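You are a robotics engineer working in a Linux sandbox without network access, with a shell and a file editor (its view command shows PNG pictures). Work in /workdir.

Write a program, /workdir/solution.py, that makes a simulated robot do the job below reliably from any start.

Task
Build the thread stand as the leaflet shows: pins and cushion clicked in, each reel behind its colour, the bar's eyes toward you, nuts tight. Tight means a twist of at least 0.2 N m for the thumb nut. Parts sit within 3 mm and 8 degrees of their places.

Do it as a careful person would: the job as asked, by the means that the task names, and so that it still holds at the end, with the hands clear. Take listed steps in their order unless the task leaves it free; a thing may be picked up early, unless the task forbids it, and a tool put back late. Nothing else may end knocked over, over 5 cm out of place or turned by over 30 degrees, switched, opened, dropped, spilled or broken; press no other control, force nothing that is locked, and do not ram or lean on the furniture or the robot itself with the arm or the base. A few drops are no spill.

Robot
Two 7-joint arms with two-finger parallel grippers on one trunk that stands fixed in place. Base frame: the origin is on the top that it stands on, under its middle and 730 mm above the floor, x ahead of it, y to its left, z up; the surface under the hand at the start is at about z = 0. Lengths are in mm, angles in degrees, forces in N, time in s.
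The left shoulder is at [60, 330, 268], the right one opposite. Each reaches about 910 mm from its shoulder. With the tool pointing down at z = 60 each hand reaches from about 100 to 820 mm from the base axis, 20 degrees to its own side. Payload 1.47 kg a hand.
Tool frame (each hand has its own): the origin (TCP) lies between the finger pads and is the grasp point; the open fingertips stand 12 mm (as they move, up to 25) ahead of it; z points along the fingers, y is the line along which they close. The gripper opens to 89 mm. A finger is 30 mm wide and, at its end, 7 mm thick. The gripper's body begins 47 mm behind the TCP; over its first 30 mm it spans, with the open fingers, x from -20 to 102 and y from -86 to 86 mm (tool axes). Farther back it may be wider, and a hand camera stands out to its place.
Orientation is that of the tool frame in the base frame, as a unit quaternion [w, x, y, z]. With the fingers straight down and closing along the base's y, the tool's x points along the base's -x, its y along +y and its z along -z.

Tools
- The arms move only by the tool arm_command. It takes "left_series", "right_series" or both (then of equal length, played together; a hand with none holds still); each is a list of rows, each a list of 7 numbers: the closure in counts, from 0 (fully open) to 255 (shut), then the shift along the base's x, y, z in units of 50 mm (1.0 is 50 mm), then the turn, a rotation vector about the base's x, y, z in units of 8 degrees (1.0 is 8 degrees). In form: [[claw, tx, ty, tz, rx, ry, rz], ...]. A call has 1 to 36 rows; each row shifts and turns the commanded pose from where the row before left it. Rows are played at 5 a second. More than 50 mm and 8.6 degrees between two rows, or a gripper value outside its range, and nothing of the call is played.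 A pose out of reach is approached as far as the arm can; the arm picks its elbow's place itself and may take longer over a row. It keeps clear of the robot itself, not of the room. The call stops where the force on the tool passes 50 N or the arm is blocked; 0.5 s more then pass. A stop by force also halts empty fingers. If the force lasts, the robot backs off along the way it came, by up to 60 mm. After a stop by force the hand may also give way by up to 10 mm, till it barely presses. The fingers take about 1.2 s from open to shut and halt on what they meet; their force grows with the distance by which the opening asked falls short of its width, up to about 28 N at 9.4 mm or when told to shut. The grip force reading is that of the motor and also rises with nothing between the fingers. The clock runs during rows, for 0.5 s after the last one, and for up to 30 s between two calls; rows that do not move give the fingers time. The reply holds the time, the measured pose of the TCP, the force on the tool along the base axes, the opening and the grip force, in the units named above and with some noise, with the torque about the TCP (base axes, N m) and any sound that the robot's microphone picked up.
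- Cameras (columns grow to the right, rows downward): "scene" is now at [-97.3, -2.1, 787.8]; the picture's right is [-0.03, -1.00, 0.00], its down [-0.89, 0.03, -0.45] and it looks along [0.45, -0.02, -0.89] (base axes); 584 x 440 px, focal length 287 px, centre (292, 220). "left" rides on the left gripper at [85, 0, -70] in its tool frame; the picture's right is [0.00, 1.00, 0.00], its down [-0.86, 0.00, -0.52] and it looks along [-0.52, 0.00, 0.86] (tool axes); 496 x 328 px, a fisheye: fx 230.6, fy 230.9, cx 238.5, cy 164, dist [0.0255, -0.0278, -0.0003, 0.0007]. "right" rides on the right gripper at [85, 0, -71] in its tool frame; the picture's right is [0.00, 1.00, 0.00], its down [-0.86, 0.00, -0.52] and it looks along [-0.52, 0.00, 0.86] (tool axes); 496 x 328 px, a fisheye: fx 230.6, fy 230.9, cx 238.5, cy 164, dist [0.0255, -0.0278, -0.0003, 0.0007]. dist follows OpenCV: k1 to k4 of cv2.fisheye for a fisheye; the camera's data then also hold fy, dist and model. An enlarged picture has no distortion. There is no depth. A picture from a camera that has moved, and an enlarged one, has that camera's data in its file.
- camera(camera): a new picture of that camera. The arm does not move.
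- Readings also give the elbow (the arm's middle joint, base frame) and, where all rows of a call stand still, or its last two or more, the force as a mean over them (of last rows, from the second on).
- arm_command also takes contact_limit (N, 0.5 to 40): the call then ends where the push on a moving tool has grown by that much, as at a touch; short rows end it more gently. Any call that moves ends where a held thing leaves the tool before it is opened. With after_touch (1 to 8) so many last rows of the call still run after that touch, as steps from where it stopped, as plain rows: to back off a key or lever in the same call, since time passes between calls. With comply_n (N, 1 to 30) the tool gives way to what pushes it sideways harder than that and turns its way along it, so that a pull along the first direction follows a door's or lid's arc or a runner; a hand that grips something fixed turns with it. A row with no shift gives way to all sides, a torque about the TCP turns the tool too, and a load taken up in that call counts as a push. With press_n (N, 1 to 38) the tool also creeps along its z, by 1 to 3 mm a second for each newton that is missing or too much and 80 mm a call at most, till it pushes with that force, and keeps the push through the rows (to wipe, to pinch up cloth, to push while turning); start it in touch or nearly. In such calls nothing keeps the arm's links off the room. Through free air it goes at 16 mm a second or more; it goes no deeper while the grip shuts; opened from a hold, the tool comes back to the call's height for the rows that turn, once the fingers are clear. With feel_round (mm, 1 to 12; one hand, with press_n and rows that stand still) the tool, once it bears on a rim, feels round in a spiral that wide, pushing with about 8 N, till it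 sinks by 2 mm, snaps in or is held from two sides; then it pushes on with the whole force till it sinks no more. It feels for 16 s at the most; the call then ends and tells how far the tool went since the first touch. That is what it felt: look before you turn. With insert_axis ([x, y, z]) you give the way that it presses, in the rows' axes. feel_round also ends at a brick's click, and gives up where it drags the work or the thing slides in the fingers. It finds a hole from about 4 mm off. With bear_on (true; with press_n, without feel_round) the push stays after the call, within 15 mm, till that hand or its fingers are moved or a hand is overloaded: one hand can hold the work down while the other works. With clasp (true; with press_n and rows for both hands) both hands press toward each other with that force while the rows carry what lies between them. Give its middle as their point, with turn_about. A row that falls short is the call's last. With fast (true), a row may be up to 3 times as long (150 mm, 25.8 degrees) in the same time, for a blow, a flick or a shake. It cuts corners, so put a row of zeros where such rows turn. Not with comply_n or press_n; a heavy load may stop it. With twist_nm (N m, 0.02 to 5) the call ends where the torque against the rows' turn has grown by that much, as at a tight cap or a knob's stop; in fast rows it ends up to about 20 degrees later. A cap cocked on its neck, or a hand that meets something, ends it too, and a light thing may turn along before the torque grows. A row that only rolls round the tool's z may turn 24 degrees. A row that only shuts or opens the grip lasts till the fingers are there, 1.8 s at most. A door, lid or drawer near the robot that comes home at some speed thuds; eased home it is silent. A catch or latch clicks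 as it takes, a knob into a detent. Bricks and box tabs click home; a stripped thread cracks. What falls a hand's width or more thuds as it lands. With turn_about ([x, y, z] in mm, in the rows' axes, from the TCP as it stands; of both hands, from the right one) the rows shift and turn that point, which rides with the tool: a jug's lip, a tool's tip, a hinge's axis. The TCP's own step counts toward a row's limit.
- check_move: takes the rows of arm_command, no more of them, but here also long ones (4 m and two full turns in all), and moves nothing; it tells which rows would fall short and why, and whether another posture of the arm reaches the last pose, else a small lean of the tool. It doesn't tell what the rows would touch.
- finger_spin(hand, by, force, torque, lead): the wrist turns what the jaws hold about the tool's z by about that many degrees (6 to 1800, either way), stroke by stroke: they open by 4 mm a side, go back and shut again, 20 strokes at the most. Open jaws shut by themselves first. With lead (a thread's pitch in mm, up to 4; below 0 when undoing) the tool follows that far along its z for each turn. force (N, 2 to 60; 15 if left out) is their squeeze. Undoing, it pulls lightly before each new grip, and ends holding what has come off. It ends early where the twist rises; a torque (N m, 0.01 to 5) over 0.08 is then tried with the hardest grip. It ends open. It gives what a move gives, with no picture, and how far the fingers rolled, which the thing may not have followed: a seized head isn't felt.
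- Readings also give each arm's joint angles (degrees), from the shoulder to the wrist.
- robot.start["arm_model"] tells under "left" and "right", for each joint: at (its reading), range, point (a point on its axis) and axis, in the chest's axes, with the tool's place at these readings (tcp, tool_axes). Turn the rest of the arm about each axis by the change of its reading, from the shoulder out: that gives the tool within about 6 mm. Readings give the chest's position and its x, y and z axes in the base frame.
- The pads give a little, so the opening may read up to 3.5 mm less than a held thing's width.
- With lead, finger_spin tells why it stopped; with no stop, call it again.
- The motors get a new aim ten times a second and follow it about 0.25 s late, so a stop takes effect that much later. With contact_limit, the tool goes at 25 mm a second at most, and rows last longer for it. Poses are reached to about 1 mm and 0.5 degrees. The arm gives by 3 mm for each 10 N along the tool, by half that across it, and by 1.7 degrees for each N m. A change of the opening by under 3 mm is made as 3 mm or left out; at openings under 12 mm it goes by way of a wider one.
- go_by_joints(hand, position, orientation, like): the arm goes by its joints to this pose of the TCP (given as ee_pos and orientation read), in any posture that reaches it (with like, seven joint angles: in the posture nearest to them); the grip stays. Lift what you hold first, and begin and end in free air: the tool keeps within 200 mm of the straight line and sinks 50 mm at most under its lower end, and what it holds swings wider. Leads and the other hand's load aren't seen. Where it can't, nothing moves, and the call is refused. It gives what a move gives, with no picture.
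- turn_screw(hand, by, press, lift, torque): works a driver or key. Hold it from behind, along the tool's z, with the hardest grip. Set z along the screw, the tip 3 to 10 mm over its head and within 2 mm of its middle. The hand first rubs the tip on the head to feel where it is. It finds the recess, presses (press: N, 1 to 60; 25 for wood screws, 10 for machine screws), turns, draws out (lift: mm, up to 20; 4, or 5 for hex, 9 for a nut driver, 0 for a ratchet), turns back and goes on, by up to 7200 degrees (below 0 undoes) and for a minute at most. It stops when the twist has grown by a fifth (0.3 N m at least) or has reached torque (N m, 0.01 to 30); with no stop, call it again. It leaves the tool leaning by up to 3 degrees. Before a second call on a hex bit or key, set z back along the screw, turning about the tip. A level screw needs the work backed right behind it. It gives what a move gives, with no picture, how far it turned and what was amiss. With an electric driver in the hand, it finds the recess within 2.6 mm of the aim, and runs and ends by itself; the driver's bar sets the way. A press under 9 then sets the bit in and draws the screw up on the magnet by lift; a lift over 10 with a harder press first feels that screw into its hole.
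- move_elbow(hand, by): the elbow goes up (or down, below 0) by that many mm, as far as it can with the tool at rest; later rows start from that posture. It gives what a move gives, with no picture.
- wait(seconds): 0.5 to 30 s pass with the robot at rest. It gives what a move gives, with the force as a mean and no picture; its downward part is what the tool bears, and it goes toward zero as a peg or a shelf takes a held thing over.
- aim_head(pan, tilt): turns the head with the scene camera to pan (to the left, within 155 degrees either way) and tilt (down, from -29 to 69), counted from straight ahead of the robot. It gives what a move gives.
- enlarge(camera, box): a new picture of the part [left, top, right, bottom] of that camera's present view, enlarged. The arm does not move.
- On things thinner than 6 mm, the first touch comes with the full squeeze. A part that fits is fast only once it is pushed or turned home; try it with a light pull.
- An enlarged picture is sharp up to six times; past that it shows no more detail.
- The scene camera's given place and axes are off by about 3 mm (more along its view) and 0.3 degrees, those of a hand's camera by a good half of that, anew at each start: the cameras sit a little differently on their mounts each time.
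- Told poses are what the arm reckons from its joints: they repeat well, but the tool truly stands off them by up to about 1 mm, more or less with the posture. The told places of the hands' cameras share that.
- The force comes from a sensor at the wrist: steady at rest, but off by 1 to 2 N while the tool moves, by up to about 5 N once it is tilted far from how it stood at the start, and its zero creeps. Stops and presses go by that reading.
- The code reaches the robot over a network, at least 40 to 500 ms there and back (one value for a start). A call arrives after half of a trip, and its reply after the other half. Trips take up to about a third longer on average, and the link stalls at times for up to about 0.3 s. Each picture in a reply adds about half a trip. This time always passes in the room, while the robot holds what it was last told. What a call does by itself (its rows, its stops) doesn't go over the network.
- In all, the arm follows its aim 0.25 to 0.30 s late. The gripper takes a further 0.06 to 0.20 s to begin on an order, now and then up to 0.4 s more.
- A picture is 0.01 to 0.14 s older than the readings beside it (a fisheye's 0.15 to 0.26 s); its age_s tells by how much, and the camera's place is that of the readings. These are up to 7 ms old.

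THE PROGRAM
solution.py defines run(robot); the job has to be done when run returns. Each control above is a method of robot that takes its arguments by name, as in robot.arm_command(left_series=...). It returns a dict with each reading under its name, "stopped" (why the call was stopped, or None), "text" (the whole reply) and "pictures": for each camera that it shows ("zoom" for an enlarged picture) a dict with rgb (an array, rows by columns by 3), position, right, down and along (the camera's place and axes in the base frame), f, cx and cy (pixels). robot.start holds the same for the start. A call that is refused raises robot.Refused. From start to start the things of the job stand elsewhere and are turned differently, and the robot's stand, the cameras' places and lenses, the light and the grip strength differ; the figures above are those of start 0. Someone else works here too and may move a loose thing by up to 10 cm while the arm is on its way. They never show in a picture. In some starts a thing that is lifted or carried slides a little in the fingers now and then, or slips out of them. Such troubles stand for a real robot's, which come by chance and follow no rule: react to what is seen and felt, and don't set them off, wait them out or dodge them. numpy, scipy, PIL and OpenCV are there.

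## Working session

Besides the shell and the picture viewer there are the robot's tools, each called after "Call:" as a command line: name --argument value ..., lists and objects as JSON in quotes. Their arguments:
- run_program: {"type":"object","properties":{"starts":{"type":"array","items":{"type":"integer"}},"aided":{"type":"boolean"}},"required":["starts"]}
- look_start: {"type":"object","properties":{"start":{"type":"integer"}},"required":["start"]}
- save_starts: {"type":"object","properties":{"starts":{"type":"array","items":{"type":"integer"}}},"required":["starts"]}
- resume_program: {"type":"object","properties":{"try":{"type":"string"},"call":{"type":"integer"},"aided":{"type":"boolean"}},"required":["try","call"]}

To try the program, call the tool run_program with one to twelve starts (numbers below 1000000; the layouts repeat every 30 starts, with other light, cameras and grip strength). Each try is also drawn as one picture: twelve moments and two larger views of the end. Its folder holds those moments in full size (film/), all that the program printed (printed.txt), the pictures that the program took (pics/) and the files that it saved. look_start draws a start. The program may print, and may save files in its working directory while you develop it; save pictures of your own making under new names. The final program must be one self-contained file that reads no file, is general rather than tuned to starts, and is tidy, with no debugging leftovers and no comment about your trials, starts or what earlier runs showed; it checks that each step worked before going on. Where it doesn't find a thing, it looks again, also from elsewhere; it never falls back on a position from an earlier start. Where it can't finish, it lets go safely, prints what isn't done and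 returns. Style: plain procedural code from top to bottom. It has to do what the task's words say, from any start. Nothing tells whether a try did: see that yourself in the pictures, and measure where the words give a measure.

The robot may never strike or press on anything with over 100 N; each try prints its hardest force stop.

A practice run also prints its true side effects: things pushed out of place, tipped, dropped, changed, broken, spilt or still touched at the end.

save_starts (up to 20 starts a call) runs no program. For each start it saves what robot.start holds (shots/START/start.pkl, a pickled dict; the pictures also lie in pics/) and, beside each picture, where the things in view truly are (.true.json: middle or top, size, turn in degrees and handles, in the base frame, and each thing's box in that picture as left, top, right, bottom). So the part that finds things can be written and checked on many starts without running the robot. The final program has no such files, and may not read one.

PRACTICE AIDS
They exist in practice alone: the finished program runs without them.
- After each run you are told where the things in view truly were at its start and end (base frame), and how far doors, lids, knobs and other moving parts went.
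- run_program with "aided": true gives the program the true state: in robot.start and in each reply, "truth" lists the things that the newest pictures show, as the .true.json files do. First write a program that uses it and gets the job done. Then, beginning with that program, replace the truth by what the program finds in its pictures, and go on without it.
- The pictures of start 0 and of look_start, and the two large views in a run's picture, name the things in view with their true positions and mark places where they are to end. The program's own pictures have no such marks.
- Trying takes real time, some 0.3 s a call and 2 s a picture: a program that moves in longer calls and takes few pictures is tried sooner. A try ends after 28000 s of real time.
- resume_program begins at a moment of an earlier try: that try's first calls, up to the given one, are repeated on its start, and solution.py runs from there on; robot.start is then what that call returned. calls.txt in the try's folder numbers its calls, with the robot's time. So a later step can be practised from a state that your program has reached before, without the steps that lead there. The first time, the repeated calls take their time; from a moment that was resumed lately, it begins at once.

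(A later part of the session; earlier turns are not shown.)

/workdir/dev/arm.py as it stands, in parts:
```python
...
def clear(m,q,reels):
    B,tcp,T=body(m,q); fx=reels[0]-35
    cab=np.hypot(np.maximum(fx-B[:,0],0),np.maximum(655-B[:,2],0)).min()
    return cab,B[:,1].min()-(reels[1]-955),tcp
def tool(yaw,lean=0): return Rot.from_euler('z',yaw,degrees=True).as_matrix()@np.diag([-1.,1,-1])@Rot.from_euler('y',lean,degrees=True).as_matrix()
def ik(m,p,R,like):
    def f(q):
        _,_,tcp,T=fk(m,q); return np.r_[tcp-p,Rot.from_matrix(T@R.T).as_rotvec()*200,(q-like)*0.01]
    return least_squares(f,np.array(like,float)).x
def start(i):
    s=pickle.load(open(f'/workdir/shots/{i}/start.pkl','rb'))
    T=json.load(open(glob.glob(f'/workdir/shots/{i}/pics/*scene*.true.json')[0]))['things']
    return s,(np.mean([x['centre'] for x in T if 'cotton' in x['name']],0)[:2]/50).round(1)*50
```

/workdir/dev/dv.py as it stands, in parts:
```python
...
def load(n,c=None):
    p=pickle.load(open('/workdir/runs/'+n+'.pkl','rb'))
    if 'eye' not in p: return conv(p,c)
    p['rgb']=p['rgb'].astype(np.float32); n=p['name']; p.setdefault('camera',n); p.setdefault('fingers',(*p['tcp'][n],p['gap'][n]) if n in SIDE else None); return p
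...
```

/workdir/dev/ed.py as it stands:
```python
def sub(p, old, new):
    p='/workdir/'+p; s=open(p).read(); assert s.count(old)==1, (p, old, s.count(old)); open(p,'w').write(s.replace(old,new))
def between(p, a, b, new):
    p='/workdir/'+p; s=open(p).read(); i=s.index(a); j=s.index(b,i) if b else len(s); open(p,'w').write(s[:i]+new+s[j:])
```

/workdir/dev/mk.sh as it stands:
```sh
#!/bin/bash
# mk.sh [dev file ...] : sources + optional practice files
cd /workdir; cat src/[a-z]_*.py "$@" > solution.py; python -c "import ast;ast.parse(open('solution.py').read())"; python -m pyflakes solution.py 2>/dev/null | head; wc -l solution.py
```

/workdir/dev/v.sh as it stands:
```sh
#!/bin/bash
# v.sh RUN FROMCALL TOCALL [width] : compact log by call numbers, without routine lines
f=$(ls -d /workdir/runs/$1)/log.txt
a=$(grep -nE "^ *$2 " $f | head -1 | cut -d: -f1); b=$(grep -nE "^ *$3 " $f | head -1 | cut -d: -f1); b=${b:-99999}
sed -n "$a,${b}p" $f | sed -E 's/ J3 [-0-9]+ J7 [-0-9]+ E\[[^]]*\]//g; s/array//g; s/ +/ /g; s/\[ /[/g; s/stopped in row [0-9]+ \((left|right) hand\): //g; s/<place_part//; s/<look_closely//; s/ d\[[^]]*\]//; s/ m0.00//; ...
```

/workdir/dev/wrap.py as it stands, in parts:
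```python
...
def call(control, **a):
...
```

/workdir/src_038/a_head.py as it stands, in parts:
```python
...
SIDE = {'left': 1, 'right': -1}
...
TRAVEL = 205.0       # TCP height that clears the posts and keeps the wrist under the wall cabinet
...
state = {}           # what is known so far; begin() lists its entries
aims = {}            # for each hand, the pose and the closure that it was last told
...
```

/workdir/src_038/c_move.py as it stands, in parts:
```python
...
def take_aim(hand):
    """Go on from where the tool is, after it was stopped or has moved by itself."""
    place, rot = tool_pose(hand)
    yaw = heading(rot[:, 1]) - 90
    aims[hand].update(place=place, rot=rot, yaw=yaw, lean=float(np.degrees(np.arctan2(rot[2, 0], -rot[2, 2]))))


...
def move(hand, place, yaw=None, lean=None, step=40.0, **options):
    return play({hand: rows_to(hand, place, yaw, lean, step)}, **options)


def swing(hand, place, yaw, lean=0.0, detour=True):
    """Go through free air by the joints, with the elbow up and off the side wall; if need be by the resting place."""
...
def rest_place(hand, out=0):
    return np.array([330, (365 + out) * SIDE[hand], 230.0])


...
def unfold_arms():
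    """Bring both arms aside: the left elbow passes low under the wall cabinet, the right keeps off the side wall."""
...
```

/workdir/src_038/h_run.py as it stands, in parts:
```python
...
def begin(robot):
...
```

View /workdir/runs/039_start253/film.png

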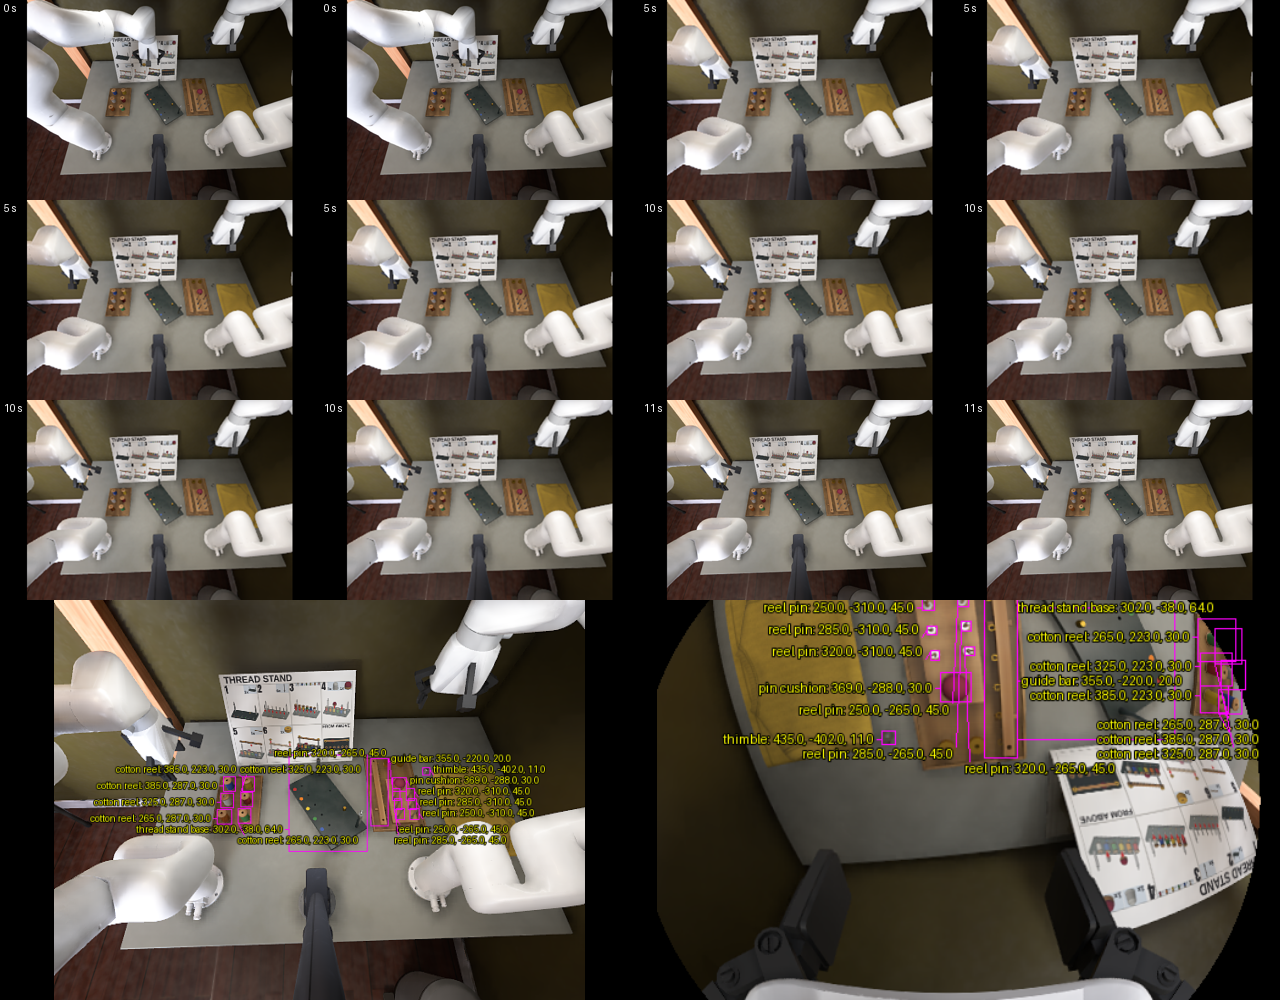

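```bash
cd /workdir; cp clean_036.py solution.py; python - <<'EOF'
import glob,pickle,numpy as np,re
np.set_printoptions(precision=0,suppress=True,linewidth=200)
for f in sorted(glob.glob('shots/*/start.pkl'),key=lambda f:int(f.split('/')[1])):
    s=pickle.load(open(f,'rb')); print(f.split('/')[1],np.array(s['right_ee_pos']),np.array(s['right_joint angles']),np.array(s['right_elbow']),'| L',np.array(s['left_ee_pos']),np.array(s['left_elbow']))
EOF
for d in runs/037* runs/039*; do echo -n "${d#*start} "; grep -m1 -E "go_ unfold_arms \| r" $d/log.txt | sed -E 's/.*\| r //; s/F\[[^]]*\]//' | cut -c1-110; done; sed -n 1,30p dev/arm.py | cut -c1-200
```

```text
0 [ 356. -295.  344.] [  72.  -52.  -38.  127.  -30.   97. -138.] [  26. -537.  479.] | L [387.  60. 307.] [ 55. 330. 566.]
1 [ 432. -473.  305.] [-65. -20.  38. 120.  12.  77. 148.] [  62. -260.  557.] | L [462. -30. 291.] [136. 247. 544.]
2 [ 476. -401.  285.] [-60. -16.  44. 119.  12.  73. 160.] [  69. -273.  560.] | L [392.   9. 336.] [ 84. 305. 564.]
3 [ 358. -158.  349.] [  47.  -27.  -13.  122.   -6.   84. -144.] [   9. -401.  553.] | L [368. 132. 329.] [ 41. 406. 555.]
4 [ 396. -497.  245.] [-69. -24.  38. 133.  16.  68. 140.] [  60. -242.  552.] | L [545. -14. 246.] [216. 258. 511.]
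5 [ 367. -282.  343.] [  72.  -48.  -39.  126.  -28.   95. -139.] [  30. -522.  493.] | L [386.  69. 333.] [ 53. 337. 566.]
6 [ 355. -297.  322.] [  69.  -52.  -39.  131.  -30.   94. -140.] [  16. -535.  479.] | L [384.  74. 297.] [ 50. 340. 565.]
7 [ 396. -358.  328.] [-55. -36.  36. 126.  20.  86. 154.] [   4. -198.  529.] | L [550.  17. 260.] [218. 286. 517.]
8 [ 421. -500.  303.] [-74. -22.  41. 120.  15.  77. 142.] [  74. -251.  555.] | L [463.  -9. 297.] [140. 272. 549.]
9 [ 362. -149.  344.] [  59.  -27.  -22.  121.  -10.   84. -139.] [  31. -416.  552.] | L [352. 172. 328.] [  9. 425. 545.]
10 [ 441. -426.  297.] [-72. -27.  47. 122.  20.  78. 148.] [  65. -223.  546.] | L [462.  24. 276.] [128. 287. 555.]
11 [ 182. -597.  295.] [-71. -37.   4. 138.   3.  79. 112.] [  20. -202.  534.] | L [390.  30. 315.] [ 71. 313. 565.]
12 [ 435. -158.  283.] [  83.  -22.  -51.  121.  -17.   74. -141.] [  91. -410.  553.] | L [430. 170. 280.] [ 48. 357. 564.]
13 [ 421. -305.  249.] [  70.  -41.  -53.  133.  -33.   77. -147.] [  43. -503.  510.] | L [388.  52. 287.] [ 63. 327. 566.]
14 [ 425. -450.  277.] [-63. -24.  38. 126.  15.  73. 148.] [  53. -244.  553.] | L [320.   9. 317.] [ 48. 339. 565.]
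15 [ 488. -352.  286.] [ -93.   44.  113.  115.  -40.   87. -150.] [  99. -521.  493.] | L [320.   8. 329.] [ 32. 323. 564.]
16 [ 329. -213.  353.] [  60.  -40.  -24.  127.  -15.   90. -139.] [   1. -472.  523.] | L [449. 115. 264.] [ 79. 321. 565.]
17 [ 422. -190.  309.] [  82.  -30.  -48.  121.  -22.   81. -139.] [  83. -449.  540.] | L [431. 170. 259.] [ 50. 355. 565.]
18 [ 484. -344.  264.] [  76.  -29.  -65.  120.  -28.   75. -159.] [  75. -463.  534.] | L [461.  36. 247.] [124. 289. 556.]
19 [ 342. -410.  353.] [-28. -36.   8. 128.   5.  88. 158.] [ -52. -261.  535.] | L [390.  34. 316.] [ 68. 315. 565.]
20 [ 345. -353.  338.] [-54. -47.  31. 130.  22.  92. 149.] [ -26. -166.  501.] | L [389.  42. 272.] [ 67. 317. 565.]
21 [ 442. -497.  338.] [-70. -16.  40. 111.  10.  81. 147.] [  77. -277.  561.] | L [462.  30. 286.] [122. 287. 556.]
22 [ 347. -306.  344.] [  72.  -56.  -38.  128.  -31.  100. -137.] [  24. -549.  467.] | L [454.  92. 354.] [215. 428. 503.]
23 [ 438. -468.  288.] [-65. -19.  39. 122.  13.  74. 149.] [  65. -263.  558.] | L [459. -58. 244.] [159. 242. 534.]
24 [ 425. -480.  309.] [-66. -21.  37. 120.  13.  77. 146.] [  61. -256.  556.] | L [489. -42. 223.] [180. 246. 527.]
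25 [ 388. -252.  278.] [  73.  -43.  -45.  133.  -29.   82. -138.] [  46. -507.  507.] | L [382.  87. 295.] [ 50. 355. 565.]
26 [ 357. -294.  346.] [  72.  -52.  -38.  126.  -30.   98. -138.] [  28. -536.  480.] | L [320.  18. 352.] [ 41. 340. 565.]
27 [ 186. -595.  276.] [-75. -37.   8. 141.   5.  76. 110.] [  31. -197.  533.] | L [391. -22. 314.] [ 98. 290. 560.]
28 [ 425. -183.  311.] [  83.  -28.  -49.  120.  -21.   80. -139.] [  86. -443.  542.] | L [461. 270. 261.] [ 89. 479. 524.]
29 [ 444. -462.  270.] [-75. -22.  49. 124.  17.  72. 146.] [  79. -245.  553.] | L [462.   7. 307.] [133. 279. 552.]
226 [ 329.9 -364.9  229.7] d[-39.3 -86.1 -94.7] y-90.2 g88.8  J3 -8 J7 -92 E[ -94 -342  522]  
227 [ 330.4 -365.2  229.8] d[ -90.7 -174.8  -54.6] y-90.2 g88.8  J3 -8 J7 -92 E[ -94 -343  523]  
228 [ 329.9 -365.2  229.6] d[ -35.8  -81.8 -103.7] y-89.8 g88.8  J3 -8 J7 -92 E[ -93 -341  523]  
229 [ 329.9 -365.2  229.5] d[-129.2   47.7  -87.3] y-89.8 g88.8  J3 -8 J7 -92 E[ -95 -343  522]  
230 [ 330.6 -364.6  229.7] d[-94.7 -41.8 -51.7] y-90.2 g88.8  J3 -8 J7 -92 E[ -93 -342  523]  
231 [ 330.2 -365.4  229.6] d[-80.3 126.8 -37.3] y-90.0 g88.8  J3 -8 J7 -92 E[ -94 -344  523]  
232 [ 329.8 -365.   229.3] d[ -42.6  -90.2 -106.7] y-90.1 g88.7  J3 -8 J7 -92 E[ -94 -341  523]  
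233 [ 330.3 -365.4  230. ] d[  -3.4  -44.5 -120.4] y-90.2 g88.8  J3 -8 J7 -92 E[ -94 -344  522]  
234 [ 330.  -364.8  229.6] d[ -45.7  132.3 -108.3] y-89.8 g88.8  J3 -8 J7 -92 E[ -94 -344  522]  
235 [ 329.5 -365.6  229.5] d[-77.6 -43.1 -42.7] y-90.2 g88.7  J3 -8 J7 -92 E[ -93 -342  523]  
236 [ 329.8 -364.7  229.6] d[-77.4 -90.7 -56.7] y-90.2 g88.8  J3 -8 J7 -92 E[ -93 -341  523]  
237 [ 329.9 -365.2  229.9] d[ -42.1   27.1 -114.8] y-89.8 g88.7  J3 -8 J7 -92 E[ -95 -344  522]  
240 [ 330.4 -364.8  230. ] d[ -27.3  -71.5 -113.4] y-89.8 g88.7  J3 -8 J7 -92 E[ -93 -342  523]  
241 [ 330.2 -365.   229.9] d[-94.2  81.8 -81.3] y-89.8 g88.7  J3 -8 J7 -92 E[ -94 -343  523]  
242 [ 330.2 -364.7  230.3] d[ -37.3   22.5 -115.3] y-89.8 g88.9  J3 -8 J7 -92 E[ -94 -343  523]  
243 [ 330.  -364.4  229.7] d[-126.  -161.2  -28. ] y-89.7 g88.8  J3 -8 J7 -92 E[ -94 -342  523]  
244 [ 330.2 -365.2  230.3] d[ -11.9  -53.6 -123.3] y-90.2 g88.8  J3 -8 J7 -92 E[ -94 -344  523]  
245 [ 330.2 -365.4  230.2] d[ -64.4 -123.6  -60.8] y-90.0 g88.7  J3 -8 J7 -92 E[ -93 -341  523]  
246 [ 329.3 -365.2  229.3] d[-167.5  -29.   -15.1] y-90.0 g88.9  J3 -8 J7 -92 E[ -94 -342  523]  
247 [ 382.6 -323.2  363.4] d[-37.8 -20.1  10.6] y-16.4 g88.8  J3 -42 J7 -120 E[  52 -562  455] stopped (right hand
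248 [ 330.3 -364.9  229.7] d[ -28.4   -8.1 -101.8] y-90.2 g88.8  J3 -8 J7 -92 E[ -94 -344  522]  
249 [ 329.6 -364.8  229.5] d[-113.1 -229.6  -29.4] y-90.3 g88.7  J3 -8 J7 -92 E[ -94 -342  523]  
252 [ 329.5 -364.9  229.9] d[ -25.6 -199.5  -96.8] y-89.8 g88.8  J3 -8 J7 -92 E[ -94 -343  523]  
253 [ 392.8 -301.9  355.6] d[-12.7  -9.8   2.7] y-5.5 g88.8  J3 -46 J7 -123 E[ 112 -571  435] stopped (right hand)
import pickle,numpy as np,json,glob
from scipy.spatial.transform import Rotation as Rot
from scipy.optimize import least_squares
np.set_printoptions(precision=0,suppress=True,linewidth=200)
def fk(m,q):
    R=np.eye(3); t=np.zeros(3); P=[];A=[]
    for p,a,d in zip(np.array(m['point']),np.array(m['axis']),np.array(q)-m['at']):
        P.append(R@p+t);A.append(R@a); Q=Rot.from_rotvec(np.radians(d)*a/np.linalg.norm(a)).as_matrix()
        t=t+R@(p-Q@p); R=R@Q
    o=np.array([0,0,268.])
    return np.array(P)+o,np.array(A),R@m['tcp']+t+o,R@np.array(m['tool_axes']).T
def body(m,q):
    P,A,tcp,T=fk(m,q); w=P[4]; corner=w+342.5*A[4]*np.sign(A[4]@(P[3]-w))
    return np.vstack([np.linspace(corner,w,12),np.linspace(P[3],corner,3),np.linspace(P[1],P[3],5),[w+(P[6]-w)*[1,1,0]]]),tcp,T
def clear(m,q,reels):
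    B,tcp,T=body(m,q); fx=reels[0]-35
    cab=np.hypot(np.maximum(fx-B[:,0],0),np.maximum(655-B[:,2],0)).min()
    return cab,B[:,1].min()-(reels[1]-955),tcp
def tool(yaw,lean=0): return Rot.from_euler('z',yaw,degrees=True).as_matrix()@np.diag([-1.,1,-1])@Rot.from_euler('y',lean,degrees=True).as_matrix()
def ik(m,p,R,like):
    def f(q):
        _,_,tcp,T=fk(m,q); return np.r_[tcp-p,Rot.from_matrix(T@R.T).as_rotvec()*200,(q-like)*0.01]
    return least_squares(f,np.array(like,float)).x
def start(i):
    s=pickle.load(open(f'/workdir/shots/{i}/start.pkl','rb'))
    T=json.load(open(glob.glob(f'/workdir/shots/{i}/pics/*scene*.true.json')[0]))['things']
    return s,(np.mean([x['centre'] for x in T if 'cotton' in x['name']],0)[:2]/50).round(1)*50
```

Call:
save_starts --starts '[247,253,300,307,314,315,320,330,337,343,344,345,350,360,367,373,374,375,380,403]'

```text
shots/247: start.pkl, pics/000_scene.true.json, pics/000_right.true.json, pics/000_left.true.json
shots/253: start.pkl, pics/000_scene.true.json, pics/000_right.true.json, pics/000_left.true.json
shots/300: start.pkl, pics/000_scene.true.json, pics/000_right.true.json, pics/000_left.true.json
shots/307: start.pkl, pics/000_scene.true.json, pics/000_right.true.json, pics/000_left.true.json
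shots/314: start.pkl, pics/000_scene.true.json, pics/000_right.true.json, pics/000_left.true.json
shots/315: start.pkl, pics/000_scene.true.json, pics/000_right.true.json, pics/000_left.true.json
shots/320: start.pkl, pics/000_scene.true.json, pics/000_right.true.json, pics/000_left.true.json
shots/330: start.pkl, pics/000_scene.true.json, pics/000_right.true.json, pics/000_left.true.json
shots/337: start.pkl, pics/000_scene.true.json, pics/000_right.true.json, pics/000_left.true.json
shots/343: start.pkl, pics/000_scene.true.json, pics/000_right.true.json, pics/000_left.true.json
shots/344: start.pkl, pics/000_scene.true.json, pics/000_right.true.json, pics/000_left.true.json
shots/345: start.pkl, pics/000_scene.true.json, pics/000_right.true.json, pics/000_left.true.json
shots/350: start.pkl, pics/000_scene.true.json, pics/000_right.true.json, pics/000_left.true.json
shots/360: start.pkl, pics/000_scene.true.json, pics/000_right.true.json, pics/000_left.true.json
shots/367: start.pkl, pics/000_scene.true.json, pics/000_right.true.json, pics/000_left.true.json
shots/373: start.pkl, pics/000_scene.true.json, pics/000_right.true.json, pics/000_left.true.json
shots/374: start.pkl, pics/000_scene.true.json, pics/000_right.true.json, pics/000_left.true.json
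shots/375: start.pkl, pics/000_scene.true.json, pics/000_right.true.json, pics/000_left.true.json
shots/380: start.pkl, pics/000_scene.true.json, pics/000_right.true.json, pics/000_left.true.json
shots/403: start.pkl, pics/000_scene.true.json, pics/000_right.true.json, pics/000_left.true.json
```

```bash
cd /workdir; cat > dev/t82.py <<'EOF'
exec(open('/workdir/dev/arm.py').read())
import sys
REST=None
def path(m,a,b,reels):
    c=[clear(m,a+(b-a)*t,reels)[:2] for t in np.linspace(0,1,25)]
    return np.min(c,0)
for f in sorted(glob.glob('/workdir/shots/*/start.pkl'),key=lambda f:int(f.split('/')[3])):
    i=f.split('/')[3]
    try: s,reels=start(i)
    except Exception as e: print(i,'err',e); continue
    m=s['arm_model']['right']; q=np.array(s['right_joint angles'],float); p=np.array(s['right_ee_pos'])
    rest=ik(m,np.array([330,-365,230.]),tool(-90),np.array([-7,-37,0,138,0,80,-90.]))
    out=[np.array(clear(m,q,reels)[:2]),path(m,q,rest,reels)]
    for tgt in ([p[0],p[1],min(p[2],240)],[min(p[0],340),p[1],min(p[2],240)]):
        q2=ik(m,np.array(tgt),tool(0),q); out.append(np.minimum(path(m,q,q2,reels),path(m,q2,rest,reels)))
    print(i,p,reels,*out)
print(rest)
EOF
python dev/t82.py
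```

```text
0 [ 356. -295.  344.] [270. 255.] [ 64. 128.] [ 64. 128.] [ 64. 118.] [ 64. 113.]
1 [ 432. -473.  305.] [325. 205.] [ 79. 276.] [ 79. 276.] [ 79. 276.] [ 79. 276.]
2 [ 476. -401.  285.] [375. 205.] [ 98. 349.] [ 98. 349.] [ 98. 349.] [ 98. 349.]
3 [ 358. -158.  349.] [365. 310.] [ 59. 243.] [ 59. 243.] [ 59. 243.] [ 59. 236.]
4 [ 396. -497.  245.] [325. 205.] [121. 253.] [121. 253.] [121. 253.] [121. 252.]
5 [ 367. -282.  343.] [375. 255.] [ 65. 146.] [ 65. 146.] [ 65. 139.] [ 65. 128.]
6 [ 355. -297.  322.] [375. 255.] [ 86. 133.] [ 86. 133.] [ 86. 126.] [ 86. 121.]
7 [ 396. -358.  328.] [275. 255.] [ 72. 342.] [ 72. 330.] [ 72. 335.] [ 72. 335.]
8 [ 421. -500.  303.] [375. 205.] [ 95. 250.] [ 95. 250.] [ 95. 249.] [ 95. 249.]
9 [ 362. -149.  344.] [375. 355.] [ 64. 180.] [ 64. 179.] [ 64. 180.] [ 64. 173.]
10 [ 441. -426.  297.] [375. 255.] [ 99. 274.] [ 99. 274.] [ 99. 274.] [ 99. 274.]
11 [ 182. -597.  295.] [325. 205.] [156. 153.] [138. 153.] [156. 152.] [156. 152.]
12 [ 435. -158.  283.] [375. 355.] [105. 185.] [105. 164.] [105. 169.] [105. 123.]
13 [ 421. -305.  249.] [325. 255.] [135. 170.] [135. 170.] [135. 170.] [135. 134.]
14 [ 425. -450.  277.] [275. 255.] [ 82. 250.] [ 82. 250.] [ 82. 250.] [ 82. 250.]
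15 [ 488. -352.  286.] [275. 255.] [110. 138.] [ 66. 138.] [ 66. 131.] [74. 84.]
16 [ 329. -213.  353.] [375. 255.] [ 56. 212.] [ 56. 212.] [ 56. 212.] [ 56. 212.]
17 [ 422. -190.  309.] [375. 350.] [ 92. 141.] [ 92. 137.] [ 92. 141.] [92. 96.]
18 [ 484. -344.  264.] [375. 255.] [118. 210.] [118. 209.] [118. 210.] [118. 137.]
19 [ 342. -410.  353.] [325. 205.] [ 55. 340.] [ 55. 340.] [ 55. 339.] [ 55. 339.]
20 [ 345. -353.  338.] [275. 255.] [ 70. 346.] [ 70. 327.] [ 70. 335.] [ 70. 335.]
21 [ 442. -497.  338.] [375. 205.] [ 62. 253.] [ 62. 253.] [ 62. 251.] [ 62. 253.]
22 [ 347. -306.  344.] [375. 255.] [ 64. 114.] [ 64. 114.] [ 64. 102.] [ 64. 100.]
23 [ 438. -468.  288.] [325. 210.] [ 87. 277.] [ 87. 277.] [ 87. 276.] [ 87. 277.]
24 [ 425. -480.  309.] [325. 205.] [ 78. 270.] [ 78. 270.] [ 78. 269.] [ 78. 270.]
25 [ 388. -252.  278.] [375. 255.] [130. 171.] [127. 171.] [130. 171.] [130. 149.]
26 [ 357. -294.  346.] [375. 255.] [ 61. 129.] [ 61. 129.] [ 61. 118.] [ 61. 113.]
27 [ 186. -595.  276.] [325. 200.] [169. 160.] [150. 160.] [169. 159.] [169. 159.]
28 [ 425. -183.  311.] [375. 355.] [ 89. 144.] [ 89. 137.] [ 89. 144.] [89. 96.]
29 [ 444. -462.  270.] [375. 205.] [114. 288.] [114. 288.] [114. 288.] [114. 287.]
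247 [ 420. -303.  353.] [275. 255.] [55. 85.] [40. 83.] [55. 60.] [55. 47.]
253 [ 406. -292.  353.] [325. 255.] [55. 85.] [42. 82.] [55. 59.] [55. 50.]
300 [ 421. -328.  288.] [270. 255.] [ 96. 370.] [ 96. 335.] [ 96. 335.] [ 96. 335.]
307 [ 428. -356.  287.] [275. 255.] [ 89. 345.] [ 89. 334.] [ 89. 335.] [ 89. 335.]
314 [ 418. -332.  284.] [275. 255.] [100. 369.] [100. 335.] [100. 335.] [100. 335.]
315 [ 449. -392.  290.] [275. 255.] [ 75. 308.] [ 75. 308.] [ 75. 307.] [ 75. 308.]
320 [ 374. -273.  310.] [275. 255.] [ 97. 152.] [ 97. 152.] [ 97. 151.] [ 97. 136.]
330 [ 374. -272.  304.] [270. 255.] [100. 153.] [ 99. 153.] [100. 152.] [100. 137.]
337 [ 468. -437.  261.] [275. 255.] [ 75. 263.] [ 75. 263.] [ 75. 263.] [ 75. 261.]
343 [ 478. -452.  257.] [325. 255.] [ 90. 248.] [ 90. 248.] [ 90. 248.] [ 90. 247.]
344 [ 341. -313.  340.] [275. 255.] [ 68. 128.] [ 68. 128.] [ 68. 118.] [ 68. 118.]
345 [ 444. -462.  265.] [275. 255.] [ 79. 239.] [ 79. 239.] [ 79. 238.] [ 79. 237.]
350 [ 385. -370.  337.] [275. 255.] [ 67. 330.] [ 67. 325.] [ 67. 330.] [ 67. 330.]
360 [ 452. -429.  292.] [270. 255.] [ 67. 271.] [ 67. 271.] [ 67. 270.] [ 67. 271.]
367 [ 473. -432.  248.] [275. 255.] [ 77. 268.] [ 77. 268.] [ 77. 268.] [ 77. 266.]
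373 [ 404. -359.  308.] [325. 255.] [ 92. 342.] [ 92. 332.] [ 92. 335.] [ 92. 335.]
374 [ 445. -462.  254.] [275. 255.] [ 81. 238.] [ 81. 238.] [ 81. 238.] [ 81. 237.]
375 [ 408. -429.  309.] [275. 255.] [ 76. 271.] [ 76. 271.] [ 76. 271.] [ 76. 271.]
380 [ 459. -372.  291.] [275. 255.] [ 76. 328.] [ 76. 328.] [ 76. 327.] [ 76. 328.]
403 [ 344. -309.  338.] [325. 255.] [ 70. 110.] [ 70. 110.] [70. 99.] [70. 98.]
[ -5. -41.  -2. 151.  -1.  70. -96.]
```

```bash
cd /workdir; cat > dev/t83.py <<'EOF'
exec(open('/workdir/dev/arm.py').read())
def path(m,a,b,reels):
    return np.min([clear(m,a+(b-a)*t,reels)[:2] for t in np.linspace(0.04,1,25)],0)
for f in sorted(glob.glob('/workdir/shots/*/start.pkl'),key=lambda f:int(f.split('/')[3])):
    i=f.split('/')[3]; s,reels=start(i)
    if s['right_elbow'][1]>-400: continue
    m=s['arm_model']['right']; q=np.array(s['right_joint angles'],float); p=np.array(s['right_ee_pos'])
    rest=ik(m,np.array([330,-365,230.]),tool(-90),np.array([-7,-37,0,138,0,80,-90.]))
    out=[np.array(clear(m,q,reels)[:2]),path(m,q,rest,reels)]
    for dy,z in ((60,290),(80,270),(100,260)):
        q2=ik(m,np.array([p[0],p[1]+dy,min(p[2],z)]),tool(0),q); out+=['|',path(m,q,q2,reels),path(m,q2,rest,reels)]
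    print(i,p,np.array(s['right_elbow']),*out)
EOF
python dev/t83.py
```

```text
0 [ 356. -295.  344.] [  26. -537.  479.] [ 64. 128.] [ 65. 134.] | [ 66. 129.] [110. 158.] | [ 67. 130.] [119. 171.] | [ 67. 130.] [119. 185.]
3 [ 358. -158.  349.] [   9. -401.  553.] [ 59. 243.] [ 63. 243.] | [ 61. 244.] [120. 264.] | [ 62. 245.] [136. 270.] | [ 62. 245.] [140. 275.]
5 [ 367. -282.  343.] [  30. -522.  493.] [ 65. 146.] [ 67. 151.] | [ 67. 147.] [118. 179.] | [ 68. 148.] [137. 192.] | [ 68. 148.] [146. 209.]
6 [ 355. -297.  322.] [  16. -535.  479.] [ 86. 133.] [ 86. 139.] | [ 87. 134.] [118. 165.] | [ 88. 134.] [136. 177.] | [ 88. 135.] [145. 191.]
9 [ 362. -149.  344.] [  31. -416.  552.] [ 64. 180.] [ 68. 179.] | [ 66. 181.] [120. 206.] | [ 66. 182.] [136. 213.] | [ 66. 183.] [140. 219.]
12 [ 435. -158.  283.] [  91. -410.  553.] [105. 185.] [107. 164.] | [102. 187.] [104. 188.] | [105. 188.] [111. 197.] | [105. 189.] [116. 205.]
13 [ 421. -305.  249.] [  43. -503.  510.] [135. 170.] [135. 173.] | [125. 171.] [127. 203.] | [121. 172.] [123. 216.] | [117. 172.] [119. 228.]
15 [ 488. -352.  286.] [  99. -521.  493.] [110. 138.] [ 66. 156.] | [ 99. 139.] [ 65. 184.] | [101. 139.] [ 64. 192.] | [ 98. 140.] [ 64. 203.]
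16 [ 329. -213.  353.] [   1. -472.  523.] [ 56. 212.] [ 60. 216.] | [ 58. 214.] [120. 253.] | [ 59. 214.] [140. 265.] | [ 59. 215.] [149. 278.]
17 [ 422. -190.  309.] [  83. -449.  540.] [ 92. 141.] [ 94. 137.] | [ 92. 143.] [104. 170.] | [ 92. 144.] [115. 181.] | [ 93. 145.] [120. 192.]
18 [ 484. -344.  264.] [  75. -463.  534.] [118. 210.] [120. 209.] | [113. 211.] [115. 232.] | [111. 212.] [113. 240.] | [111. 212.] [113. 248.]
22 [ 347. -306.  344.] [  24. -549.  467.] [ 64. 114.] [ 65. 121.] | [ 66. 115.] [117. 142.] | [ 67. 116.] [134. 153.] | [ 67. 116.] [143. 167.]
25 [ 388. -252.  278.] [  46. -507.  507.] [130. 171.] [127. 174.] | [126. 172.] [127. 211.] | [129. 173.] [132. 226.] | [130. 174.] [137. 241.]
26 [ 357. -294.  346.] [  28. -536.  480.] [ 61. 129.] [ 62. 135.] | [ 64. 130.] [117. 158.] | [ 64. 131.] [135. 171.] | [ 65. 131.] [144. 186.]
28 [ 425. -183.  311.] [  86. -443.  542.] [ 89. 144.] [ 91. 137.] | [ 89. 146.] [102. 169.] | [ 90. 147.] [114. 180.] | [ 90. 148.] [118. 191.]
247 [ 420. -303.  353.] [ 141. -565.  431.] [55. 85.] [40. 83.] | [58. 86.] [86. 93.] | [59. 86.] [97. 97.] | [59. 87.] [103. 103.]
253 [ 406. -292.  353.] [ 143. -568.  427.] [55. 85.] [42. 82.] | [57. 85.] [88. 93.] | [58. 86.] [100.  98.] | [59. 86.] [105. 104.]
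320 [ 374. -273.  310.] [  32. -520.  495.] [ 97. 152.] [ 97. 157.] | [ 97. 154.] [101. 189.] | [ 98. 154.] [107. 204.] | [ 98. 155.] [106. 220.]
330 [ 374. -272.  304.] [  32. -520.  495.] [100. 153.] [ 99. 157.] | [ 98. 154.] [100. 190.] | [101. 155.] [106. 205.] | [101. 155.] [104. 221.]
344 [ 341. -313.  340.] [  -0. -537.  473.] [ 68. 128.] [ 69. 135.] | [ 70. 128.] [114. 155.] | [ 71. 129.] [126. 166.] | [ 71. 129.] [129. 179.]
403 [ 344. -309.  338.] [  21. -552.  462.] [ 70. 110.] [ 70. 117.] | [ 71. 111.] [117. 138.] | [ 72. 112.] [134. 149.] | [ 72. 112.] [141. 162.]
```

```bash
cd /workdir; cat > dev/e45.py <<'EOF'
exec(open('/workdir/dev/ed.py').read())
A,B,C,D,E,F,G,H=['src/'+n+'.py' for n in 'a_head b_shapes c_move d_see e_base f_find g_hand h_run'.split()]
between(C,"def unfold_arms",None,'''def unfold_arms():
    """Bring both arms aside, low under the wall cabinet and off the side wall. True if they got there."""
    elbow = state['reading']['left_elbow']
    if elbow[0] > 130 and elbow[2] > 450:
        call('move_elbow', hand='left', by=440 - elbow[2])
        take_aim('left')
    move('left', [*aims['left']['place'][:2], min(aims['left']['place'][2], 240)], step=25)
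    move('left', rest_place('left'), step=25)
    if state['reading']['right_elbow'][1] < -480:
        x, y, z = aims['right']['place']
        move('right', [x, y + 80, min(z, 270)], step=25)
    for hand in SIDE:
        if not swing(hand, rest_place(hand), 90 * SIDE[hand]):
            move(hand, [300, 280 * SIDE[hand], TRAVEL], step=25)
            if not swing(hand, rest_place(hand), 90 * SIDE[hand]):
                return False
    return True


''')
EOF
python dev/e45.py; cat > /tmp/r.py <<'EOF'


def _run0(robot):
    begin(robot)
    print(unfold_arms())
EOF
dev/mk.sh dev/wrap.py dev/trace.py /tmp/r.py; dev/v.sh 039_start245 118 194 210; echo; dev/v.sh 039_start241 735 897 170 | head -30
```

```text
1706 solution.py
=== fill True pin [-21.5 -30. 42. ] call 118
 near pin [334.4 -265.4 44.4] sc 0.84 [0.02, 0.03] was [334.5 -264.8 44. ] 0.89 tilt 0 T (([335, -265, 45]), 0.0, 0)
124 arm take | r [334.3 -265. 115.8] y144.0 g16.8 F[-0.1 0.2 0.1] 
125 arm take | r [334.2 -264.8 48.1] y144.0 g16.8 F[-0.1 0.1 0.3] 
127 arm lift | r [334.4 -264.8 62. ] y144.0 g6.0 F[0. 0.3 -0.1] 
129 go_ travel<bring<bring | r [273.3 -121.7 207.2] y-77.1 g0.0 F[0. 0.3 -0.2] stopped (right hand): the held thing left the tool ['heard: thud']
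 held False pin off [0.6 0. 3.7] tilt 0.3 lean 0.3 sc 0.21 Toff [13.4 -50.9 188.4] Ttilt 90
 SEEN pin [([219.0, -119.0, 14.0], 88, np.float64(0.78))] T [([218.0, -119.0, 19.0], -162.0, 90)]
 part_in False pin [207.2 -61.1 50.1] tilt 0.0 yaw -91.4 sc 0.03 d [0.1 0.4 8.1] T (([218, -119, 19]), -162.0, 90)
 near pin [217.7 -117.9 21. ] tilt 87.9 yaw 108.8 sc 0.93 [-0.01, 0.05] was [218.9 -119.4 14. ] 0.93 tilt 88 T (([218, -119, 19]), -162.0, 90)
154 arm take | r [213.5 -104.3 107.7] y-71.3 g16.8 F[-0.2 -0.2 0.1] 
155 arm take | r [213.5 -104.5 43.7] y-71.4 g16.8 F[-0.3 -0.3 1.4] touch 
156 arm take | r [213.7 -104.5 44.8] y-71.4 g16.8 F[0. 0. 0.3] 
158 arm lift | r [213.5 -104. 58.6] y-71.4 g6.0 F[-0.2 -0.2 -0.1] 
162 arm lay_by<set_right | r [121.9 20.4 29.1] y-101.9 g6.0 F[0. -0.1 1.1] touch 
 near pin [117.2 3.7 3. ] tilt 90.0 yaw 78.5 sc 0.90 [0.03, 0.1] was [118.7 5.3 3. ] 0.93 tilt 90 T (([118, 4, 5]), 170.0, 93)
168 arm take | r [116.6 3.6 88. ] y-101.4 g16.8 F[0. 0. 0] 
169 arm take | r [116.8 3.9 25.1] y-101.4 g16.8 F[0. 0.2 1. ] the force on the tool passed its limit at 50 N (the readings are from after the stop) 
170 arm take | r [116.7 4. 26.1] y-101.4 g16.8 F[0.1 -0.1 -0.3] 
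172 arm lift | r [117. 4.3 40.3] y-101.4 g6.0 F[0.1 -0.4 -0.4] 
176 go_ hand_over<set_right | l [330.1 79. 344.7] y-90.1 g16.8 F[0.8 -0.3 0. ] 
177 arm hand_over | l [329.5 65.4 329.6] y-90.1 g16.8 F[0.7 -0.3 0. ] 
179 arm hand_over | l [330.2 29.2 294.4] y-90.1 g16.8 F[0.7 -0.4 -0.2] 
182 arm hand_over | r [329.9 -65.9 330.7] y-90.0 g16.8 F[0. 0.1 -0.1] 
184 arm hand_over | l [330.3 -1.1 204.5] y-90.0 g6.0 F[0.8 -0.6 0. ] 
 hand_over True right left pin [0.2 -0. 41.4] -0.1
 base_in base [239.5 2.4 0.3] tilt 0.0 yaw -91.7 sc 0.91 T [(([239, 2, 64]), -92.0, 0)]
 held True pin off [-1.3 -0.1 40.7] tilt 2.7 lean -0.1 sc 0.80 Toff [-0.8 -0.2 40.4] Ttilt 3
189 arm lower | l [207.2 -60.4 98. ] y96.4 g6.0 F[0.9 -0.3 0.1] 
191 arm lower | l [208.1 -60.4 91.3] y95.8 g6.0 F[0.5 -0.5 0.3] touch 
192 arm press<click_in<insert | l [209.7 -63.2 63.9] y96.1 g5.6 F[1.5 -1. -0.1] SANK ['went: [1.7, -2.1, -25.3]', 'heard: snap']
 insert True pin short -19.1 click True

 part_in True nut [311.8 76.6 124.7] tilt 0.0 yaw -91.5 sc 0.79 d [0.2 0.7 -0.2] T None
=== fill True nut [-115. 42. 125] call 735
 near nut [464.7 -362.5 13.7] sc 0.88 [0.21, 0.88] was [466.4 -361.1 14. ] 0.88 tilt 0 T None
741 arm take | r [465.5 -364. 56.4] y167.7 g38.1 F[0.2 0.1 -1. ] 
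743 arm take | r [464.2 -362.7 33.2] y168.2 g38.1 F[0.2 0.2 -1.1] 
745 arm lift | r [463.6 -362.7 47. ] y168.2 g26.4 F[0. 0.1 -1.7] 
746 arm bring | r [463.9 -362.8 185.9] y168.2 g26.4 F[0.2 0.1 -1.6] 
747 arm bring | r [462.4 -359.6 185.7] y168.2 g26.4 F[0.2 0.1 -1.7] 
 DROP nut [462.4 -359.6 185.6]
 SEEN nut [([459.0, -354.0, 14.0], 0, 0.75)] T []
 part_in False nut [305.4 -152.9 133.4] tilt 0.0 yaw -91.5 sc 0.02 d [0.2 0.3 8.4] T None
 near nut [461.1 -357.2 8.8] sc 0.73 [0.2, 0.89] was [459.1 -353.9 14. ] 0.75 tilt 0 T None
774 arm take | r [460.4 -357.4 52.6] y168.3 g38.8 F[0.2 0.3 -1.2] 
777 arm take | r [461.1 -356.6 29.5] y167.8 g38.8 F[-0.3 -0.3 1.5] 
779 arm lift | r [460.3 -356.9 41.7] y167.8 g26.4 F[0.2 0. -1.9] 
 base_in base [265.5 -37.6 0. ] tilt 0.0 yaw -91.6 sc 0.73 T [(([266, -37, 64]), -92.0, 0)]
 held True nut off [-0.6 0.1 22.2] tilt -0.0 lean 0.0 sc 0.71 Toff [0. 0. 0] Ttilt None
785 arm lower | r [304.4 -153.5 161.2] y-150.0 g26.4 F[0.3 0.1 -1.7] 
786 arm lower | r [304.4 -153.7 144.2] y-150.0 g26.4 F[0.3 0.3 -1.8] 
 insert True nut short -3.0 click False
788 arm screw_down<finish_seat | r [304.4 -154.5 142. ] y-150.0 g38.8 F[0.2 0.2 -1.2] 
791 fin screw_down<finish_seat<attempt | r [304.3 -153.2 142.7] y8.8 g40.3 F[0.1 0.2 -1.1] ['fingers rolled: 1100.0', 'strokes: 7']
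792 fin screw_down<finish_seat<attempt | r [304.3 -153. 143.9] y8.5 g38.4 F[0. 0.4 -1.2] ['fingers rolled: 900.0', 'strokes: 6']
793 fin screw_down<finish_seat<attempt | r [304.6 -154.4 145. ] y8.3 g38.4 F[-0.1 0.3 -1.3] ['fingers rolled: 900.0', 'strokes: 6']
794 fin screw_down<finish_seat<attempt | r [305. -154.1 145.2] y7.5 g38.4 F[0.1 0.1 -1.2] ['fingers rolled: 900.0', 'strokes: 6']
795 fin screw_down<finish_seat<attempt | r [304.2 -153.8 146.5] y7.3 g38.4 F[0.2 0.3 -1. ] ['fingers rolled: 900.0', 'strokes: 6']
796 fin screw_down<finish_seat<attempt | r [304.2 -154. 147.6] y16.7 g38.4 F[0.2 0.3 -1.1] ['fingers rolled: 890.0', 'strokes: 6']
797 fin screw_down<finish_seat<attempt | r [303.9 -154.6 149.1] y16.4 g38.4 F[0.1 0.6 -1.2] ['fingers rolled: 900.0', 'strokes: 6']
=== fill False nut [115. 42. 125] call 799
 SEEN nut [([371.0, 120.0, 19.0], 60, np.float64(0.6))] T []
```

Call:
run_program --starts '[247,253,403,15]' --aided true

```text
start 247: the program ran to its end; ended at 16 s after 6 calls; force stops 0; side effects: none; picture: runs/041_start247/film.png
truly, at the start (base frame, mm): thread stand base middle [269.0, 9.0, 64.0], turned 86.0 degrees; cotton reel middle [275.0, 223.0, 30.0], turned 0.0 degrees; cotton reel middle [215.0, 287.0, 30.0], turned 0.0 degrees; cotton reel middle [335.0, 223.0, 30.0], turned 0.0 degrees; cotton reel middle [215.0, 223.0, 30.0], turned 0.0 degrees; cotton reel middle [335.0, 287.0, 30.0], turned 0.0 degrees; cotton reel middle [275.0, 287.0, 30.0], turned 0.0 degrees; thimble middle [364.0, -340.0, 17.0], turned 13.0 degrees; guide bar middle [305.0, -220.0, 20.0], turned 0.0 degrees; reel pin middle [200.0, -265.0, 45.0], turned 0.0 degrees; reel pin middle [200.0, -310.0, 45.0], turned 0.0 degrees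; reel pin middle [235.0, -265.0, 45.0], turned 0.0 degrees; reel pin middle [235.0, -310.0, 45.0], turned 0.0 degrees; reel pin middle [270.0, -265.0, 45.0], turned 0.0 degrees; reel pin middle [270.0, -310.0, 45.0], turned 0.0 degrees; pin cushion middle [319.0, -288.0, 30.0], turned 0.0 degrees
truly, at the end (base frame, mm): thread stand base middle [269.0, 9.0, 64.0], turned 86.0 degrees; cotton reel middle [275.0, 223.0, 30.0], turned 0.0 degrees; cotton reel middle [215.0, 287.0, 30.0], turned 0.0 degrees; cotton reel middle [335.0, 223.0, 30.0], turned 0.0 degrees; cotton reel middle [215.0, 223.0, 30.0], turned 0.0 degrees; cotton reel middle [335.0, 287.0, 30.0], turned 0.0 degrees; cotton reel middle [275.0, 287.0, 30.0], turned 0.0 degrees; thimble middle [364.0, -340.0, 17.0], turned 13.0 degrees; guide bar middle [305.0, -220.0, 20.0], turned 0.0 degrees; reel pin middle [200.0, -265.0, 45.0], turned 0.0 degrees; reel pin middle [200.0, -310.0, 45.0], turned 0.0 degrees; reel pin middle [235.0, -265.0, 45.0], turned 0.0 degrees; reel pin middle [235.0, -310.0, 45.0], turned 0.0 degrees; reel pin middle [270.0, -265.0, 45.0], turned 0.0 degrees; reel pin middle [270.0, -310.0, 45.0], turned 0.0 degrees; pin cushion middle [319.0, -288.0, 30.0], turned 0.0 degrees
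True

start 253: the program ran to its end; ended at 13 s after 5 calls; force stops 0; side effects: none; picture: runs/041_start253/film.png
truly, at the start (base frame, mm): thread stand base middle [302.0, -38.0, 64.0], turned -149.0 degrees; cotton reel middle [325.0, 223.0, 30.0], turned 0.0 degrees; cotton reel middle [265.0, 287.0, 30.0], turned 0.0 degrees; cotton reel middle [385.0, 223.0, 30.0], turned 0.0 degrees; cotton reel middle [265.0, 223.0, 30.0], turned 0.0 degrees; cotton reel middle [385.0, 287.0, 30.0], turned 0.0 degrees; cotton reel middle [325.0, 287.0, 30.0], turned 0.0 degrees; thimble middle [435.0, -402.0, 11.0], turned -70.0 degrees; guide bar middle [355.0, -220.0, 20.0], turned 0.0 degrees; reel pin middle [250.0, -265.0, 45.0], turned 0.0 degrees; reel pin middle [250.0, -310.0, 45.0], turned 0.0 degrees; reel pin middle [285.0, -265.0, 45.0], turned 0.0 degrees; reel pin middle [285.0, -310.0, 45.0], turned 0.0 degrees; reel pin middle [320.0, -265.0, 45.0], turned 0.0 degrees; reel pin middle [320.0, -310.0, 45.0], turned 0.0 degrees; pin cushion middle [369.0, -288.0, 30.0], turned 0.0 degrees
truly, at the end (base frame, mm): thread stand base middle [302.0, -38.0, 64.0], turned -149.0 degrees; cotton reel middle [325.0, 223.0, 30.0], turned 0.0 degrees; cotton reel middle [265.0, 287.0, 30.0], turned 0.0 degrees; cotton reel middle [385.0, 223.0, 30.0], turned 0.0 degrees; cotton reel middle [265.0, 223.0, 30.0], turned 0.0 degrees; cotton reel middle [385.0, 287.0, 30.0], turned 0.0 degrees; cotton reel middle [325.0, 287.0, 30.0], turned 0.0 degrees; thimble middle [435.0, -402.0, 11.0], turned -70.0 degrees; guide bar middle [355.0, -220.0, 20.0], turned 0.0 degrees; reel pin middle [250.0, -265.0, 45.0], turned 0.0 degrees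; reel pin middle [250.0, -310.0, 45.0], turned 0.0 degrees; reel pin middle [285.0, -265.0, 45.0], turned 0.0 degrees; reel pin middle [285.0, -310.0, 45.0], turned 0.0 degrees; reel pin middle [320.0, -265.0, 45.0], turned 0.0 degrees; reel pin middle [320.0, -310.0, 45.0], turned 0.0 degrees; pin cushion middle [369.0, -288.0, 30.0], turned 0.0 degrees
True

start 403: the program ran to its end; ended at 13 s after 5 calls; force stops 0; side effects: none; picture: runs/041_start403/film.png
truly, at the start (base frame, mm): thread stand base middle [302.0, -38.0, 64.0], turned -149.0 degrees; cotton reel middle [325.0, 223.0, 30.0], turned 0.0 degrees; cotton reel middle [265.0, 287.0, 30.0], turned 0.0 degrees; cotton reel middle [385.0, 223.0, 30.0], turned 0.0 degrees; cotton reel middle [265.0, 223.0, 30.0], turned 0.0 degrees; cotton reel middle [385.0, 287.0, 30.0], turned 0.0 degrees; cotton reel middle [325.0, 287.0, 30.0], turned 0.0 degrees; thimble middle [435.0, -402.0, 11.0], turned -70.0 degrees; guide bar middle [355.0, -220.0, 20.0], turned 0.0 degrees; reel pin middle [250.0, -265.0, 45.0], turned 0.0 degrees; reel pin middle [250.0, -310.0, 45.0], turned 0.0 degrees; reel pin middle [285.0, -265.0, 45.0], turned 0.0 degrees; reel pin middle [285.0, -310.0, 45.0], turned 0.0 degrees; reel pin middle [320.0, -265.0, 45.0], turned 0.0 degrees; reel pin middle [320.0, -310.0, 45.0], turned 0.0 degrees; pin cushion middle [369.0, -288.0, 30.0], turned 0.0 degrees
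truly, at the end (base frame, mm): thread stand base middle [302.0, -38.0, 64.0], turned -149.0 degrees; cotton reel middle [325.0, 223.0, 30.0], turned 0.0 degrees; cotton reel middle [265.0, 287.0, 30.0], turned 0.0 degrees; cotton reel middle [385.0, 223.0, 30.0], turned 0.0 degrees; cotton reel middle [265.0, 223.0, 30.0], turned 0.0 degrees; cotton reel middle [385.0, 287.0, 30.0], turned 0.0 degrees; cotton reel middle [325.0, 287.0, 30.0], turned 0.0 degrees; thimble middle [435.0, -402.0, 11.0], turned -70.0 degrees; guide bar middle [355.0, -220.0, 20.0], turned 0.0 degrees; reel pin middle [250.0, -265.0, 45.0], turned 0.0 degrees; reel pin middle [250.0, -310.0, 45.0], turned 0.0 degrees; reel pin middle [285.0, -265.0, 45.0], turned 0.0 degrees; reel pin middle [285.0, -310.0, 45.0], turned 0.0 degrees; reel pin middle [320.0, -265.0, 45.0], turned 0.0 degrees; reel pin middle [320.0, -310.0, 45.0], turned 0.0 degrees; pin cushion middle [369.0, -288.0, 30.0], turned 0.0 degrees
True

start 15: the program ran to its end; ended at 13 s after 5 calls; force stops 0; side effects: none; picture: runs/041_start15/film.png
truly, at the start (base frame, mm): thread stand base middle [283.0, -3.0, 64.0], turned 94.0 degrees; cotton reel middle [275.0, 223.0, 30.0], turned 0.0 degrees; cotton reel middle [215.0, 287.0, 30.0], turned 0.0 degrees; cotton reel middle [335.0, 223.0, 30.0], turned 0.0 degrees; cotton reel middle [215.0, 223.0, 30.0], turned 0.0 degrees; cotton reel middle [335.0, 287.0, 30.0], turned 0.0 degrees; cotton reel middle [275.0, 287.0, 30.0], turned 0.0 degrees; thimble middle [324.0, -401.0, 11.0], turned 119.0 degrees; guide bar middle [305.0, -220.0, 20.0], turned 0.0 degrees; reel pin middle [200.0, -265.0, 45.0], turned 0.0 degrees; reel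 pin middle [200.0, -310.0, 45.0], turned 0.0 degrees; reel pin middle [235.0, -265.0, 45.0], turned 0.0 degrees; reel pin middle [235.0, -310.0, 45.0], turned 0.0 degrees; reel pin middle [270.0, -265.0, 45.0], turned 0.0 degrees; reel pin middle [270.0, -310.0, 45.0], turned 0.0 degrees; pin cushion middle [319.0, -288.0, 30.0], turned 0.0 degrees
truly, at the end (base frame, mm): thread stand base middle [283.0, -3.0, 64.0], turned 94.0 degrees; cotton reel middle [275.0, 223.0, 30.0], turned 0.0 degrees; cotton reel middle [215.0, 287.0, 30.0], turned 0.0 degrees; cotton reel middle [335.0, 223.0, 30.0], turned 0.0 degrees; cotton reel middle [215.0, 223.0, 30.0], turned 0.0 degrees; cotton reel middle [335.0, 287.0, 30.0], turned 0.0 degrees; cotton reel middle [275.0, 287.0, 30.0], turned 0.0 degrees; thimble middle [324.0, -401.0, 11.0], turned 119.0 degrees; guide bar middle [305.0, -220.0, 20.0], turned 0.0 degrees; reel pin middle [200.0, -265.0, 45.0], turned 0.0 degrees; reel pin middle [200.0, -310.0, 45.0], turned 0.0 degrees; reel pin middle [235.0, -265.0, 45.0], turned 0.0 degrees; reel pin middle [235.0, -310.0, 45.0], turned 0.0 degrees; reel pin middle [270.0, -265.0, 45.0], turned 0.0 degrees; reel pin middle [270.0, -310.0, 45.0], turned 0.0 degrees; pin cushion middle [319.0, -288.0, 30.0], turned 0.0 degrees
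True
```

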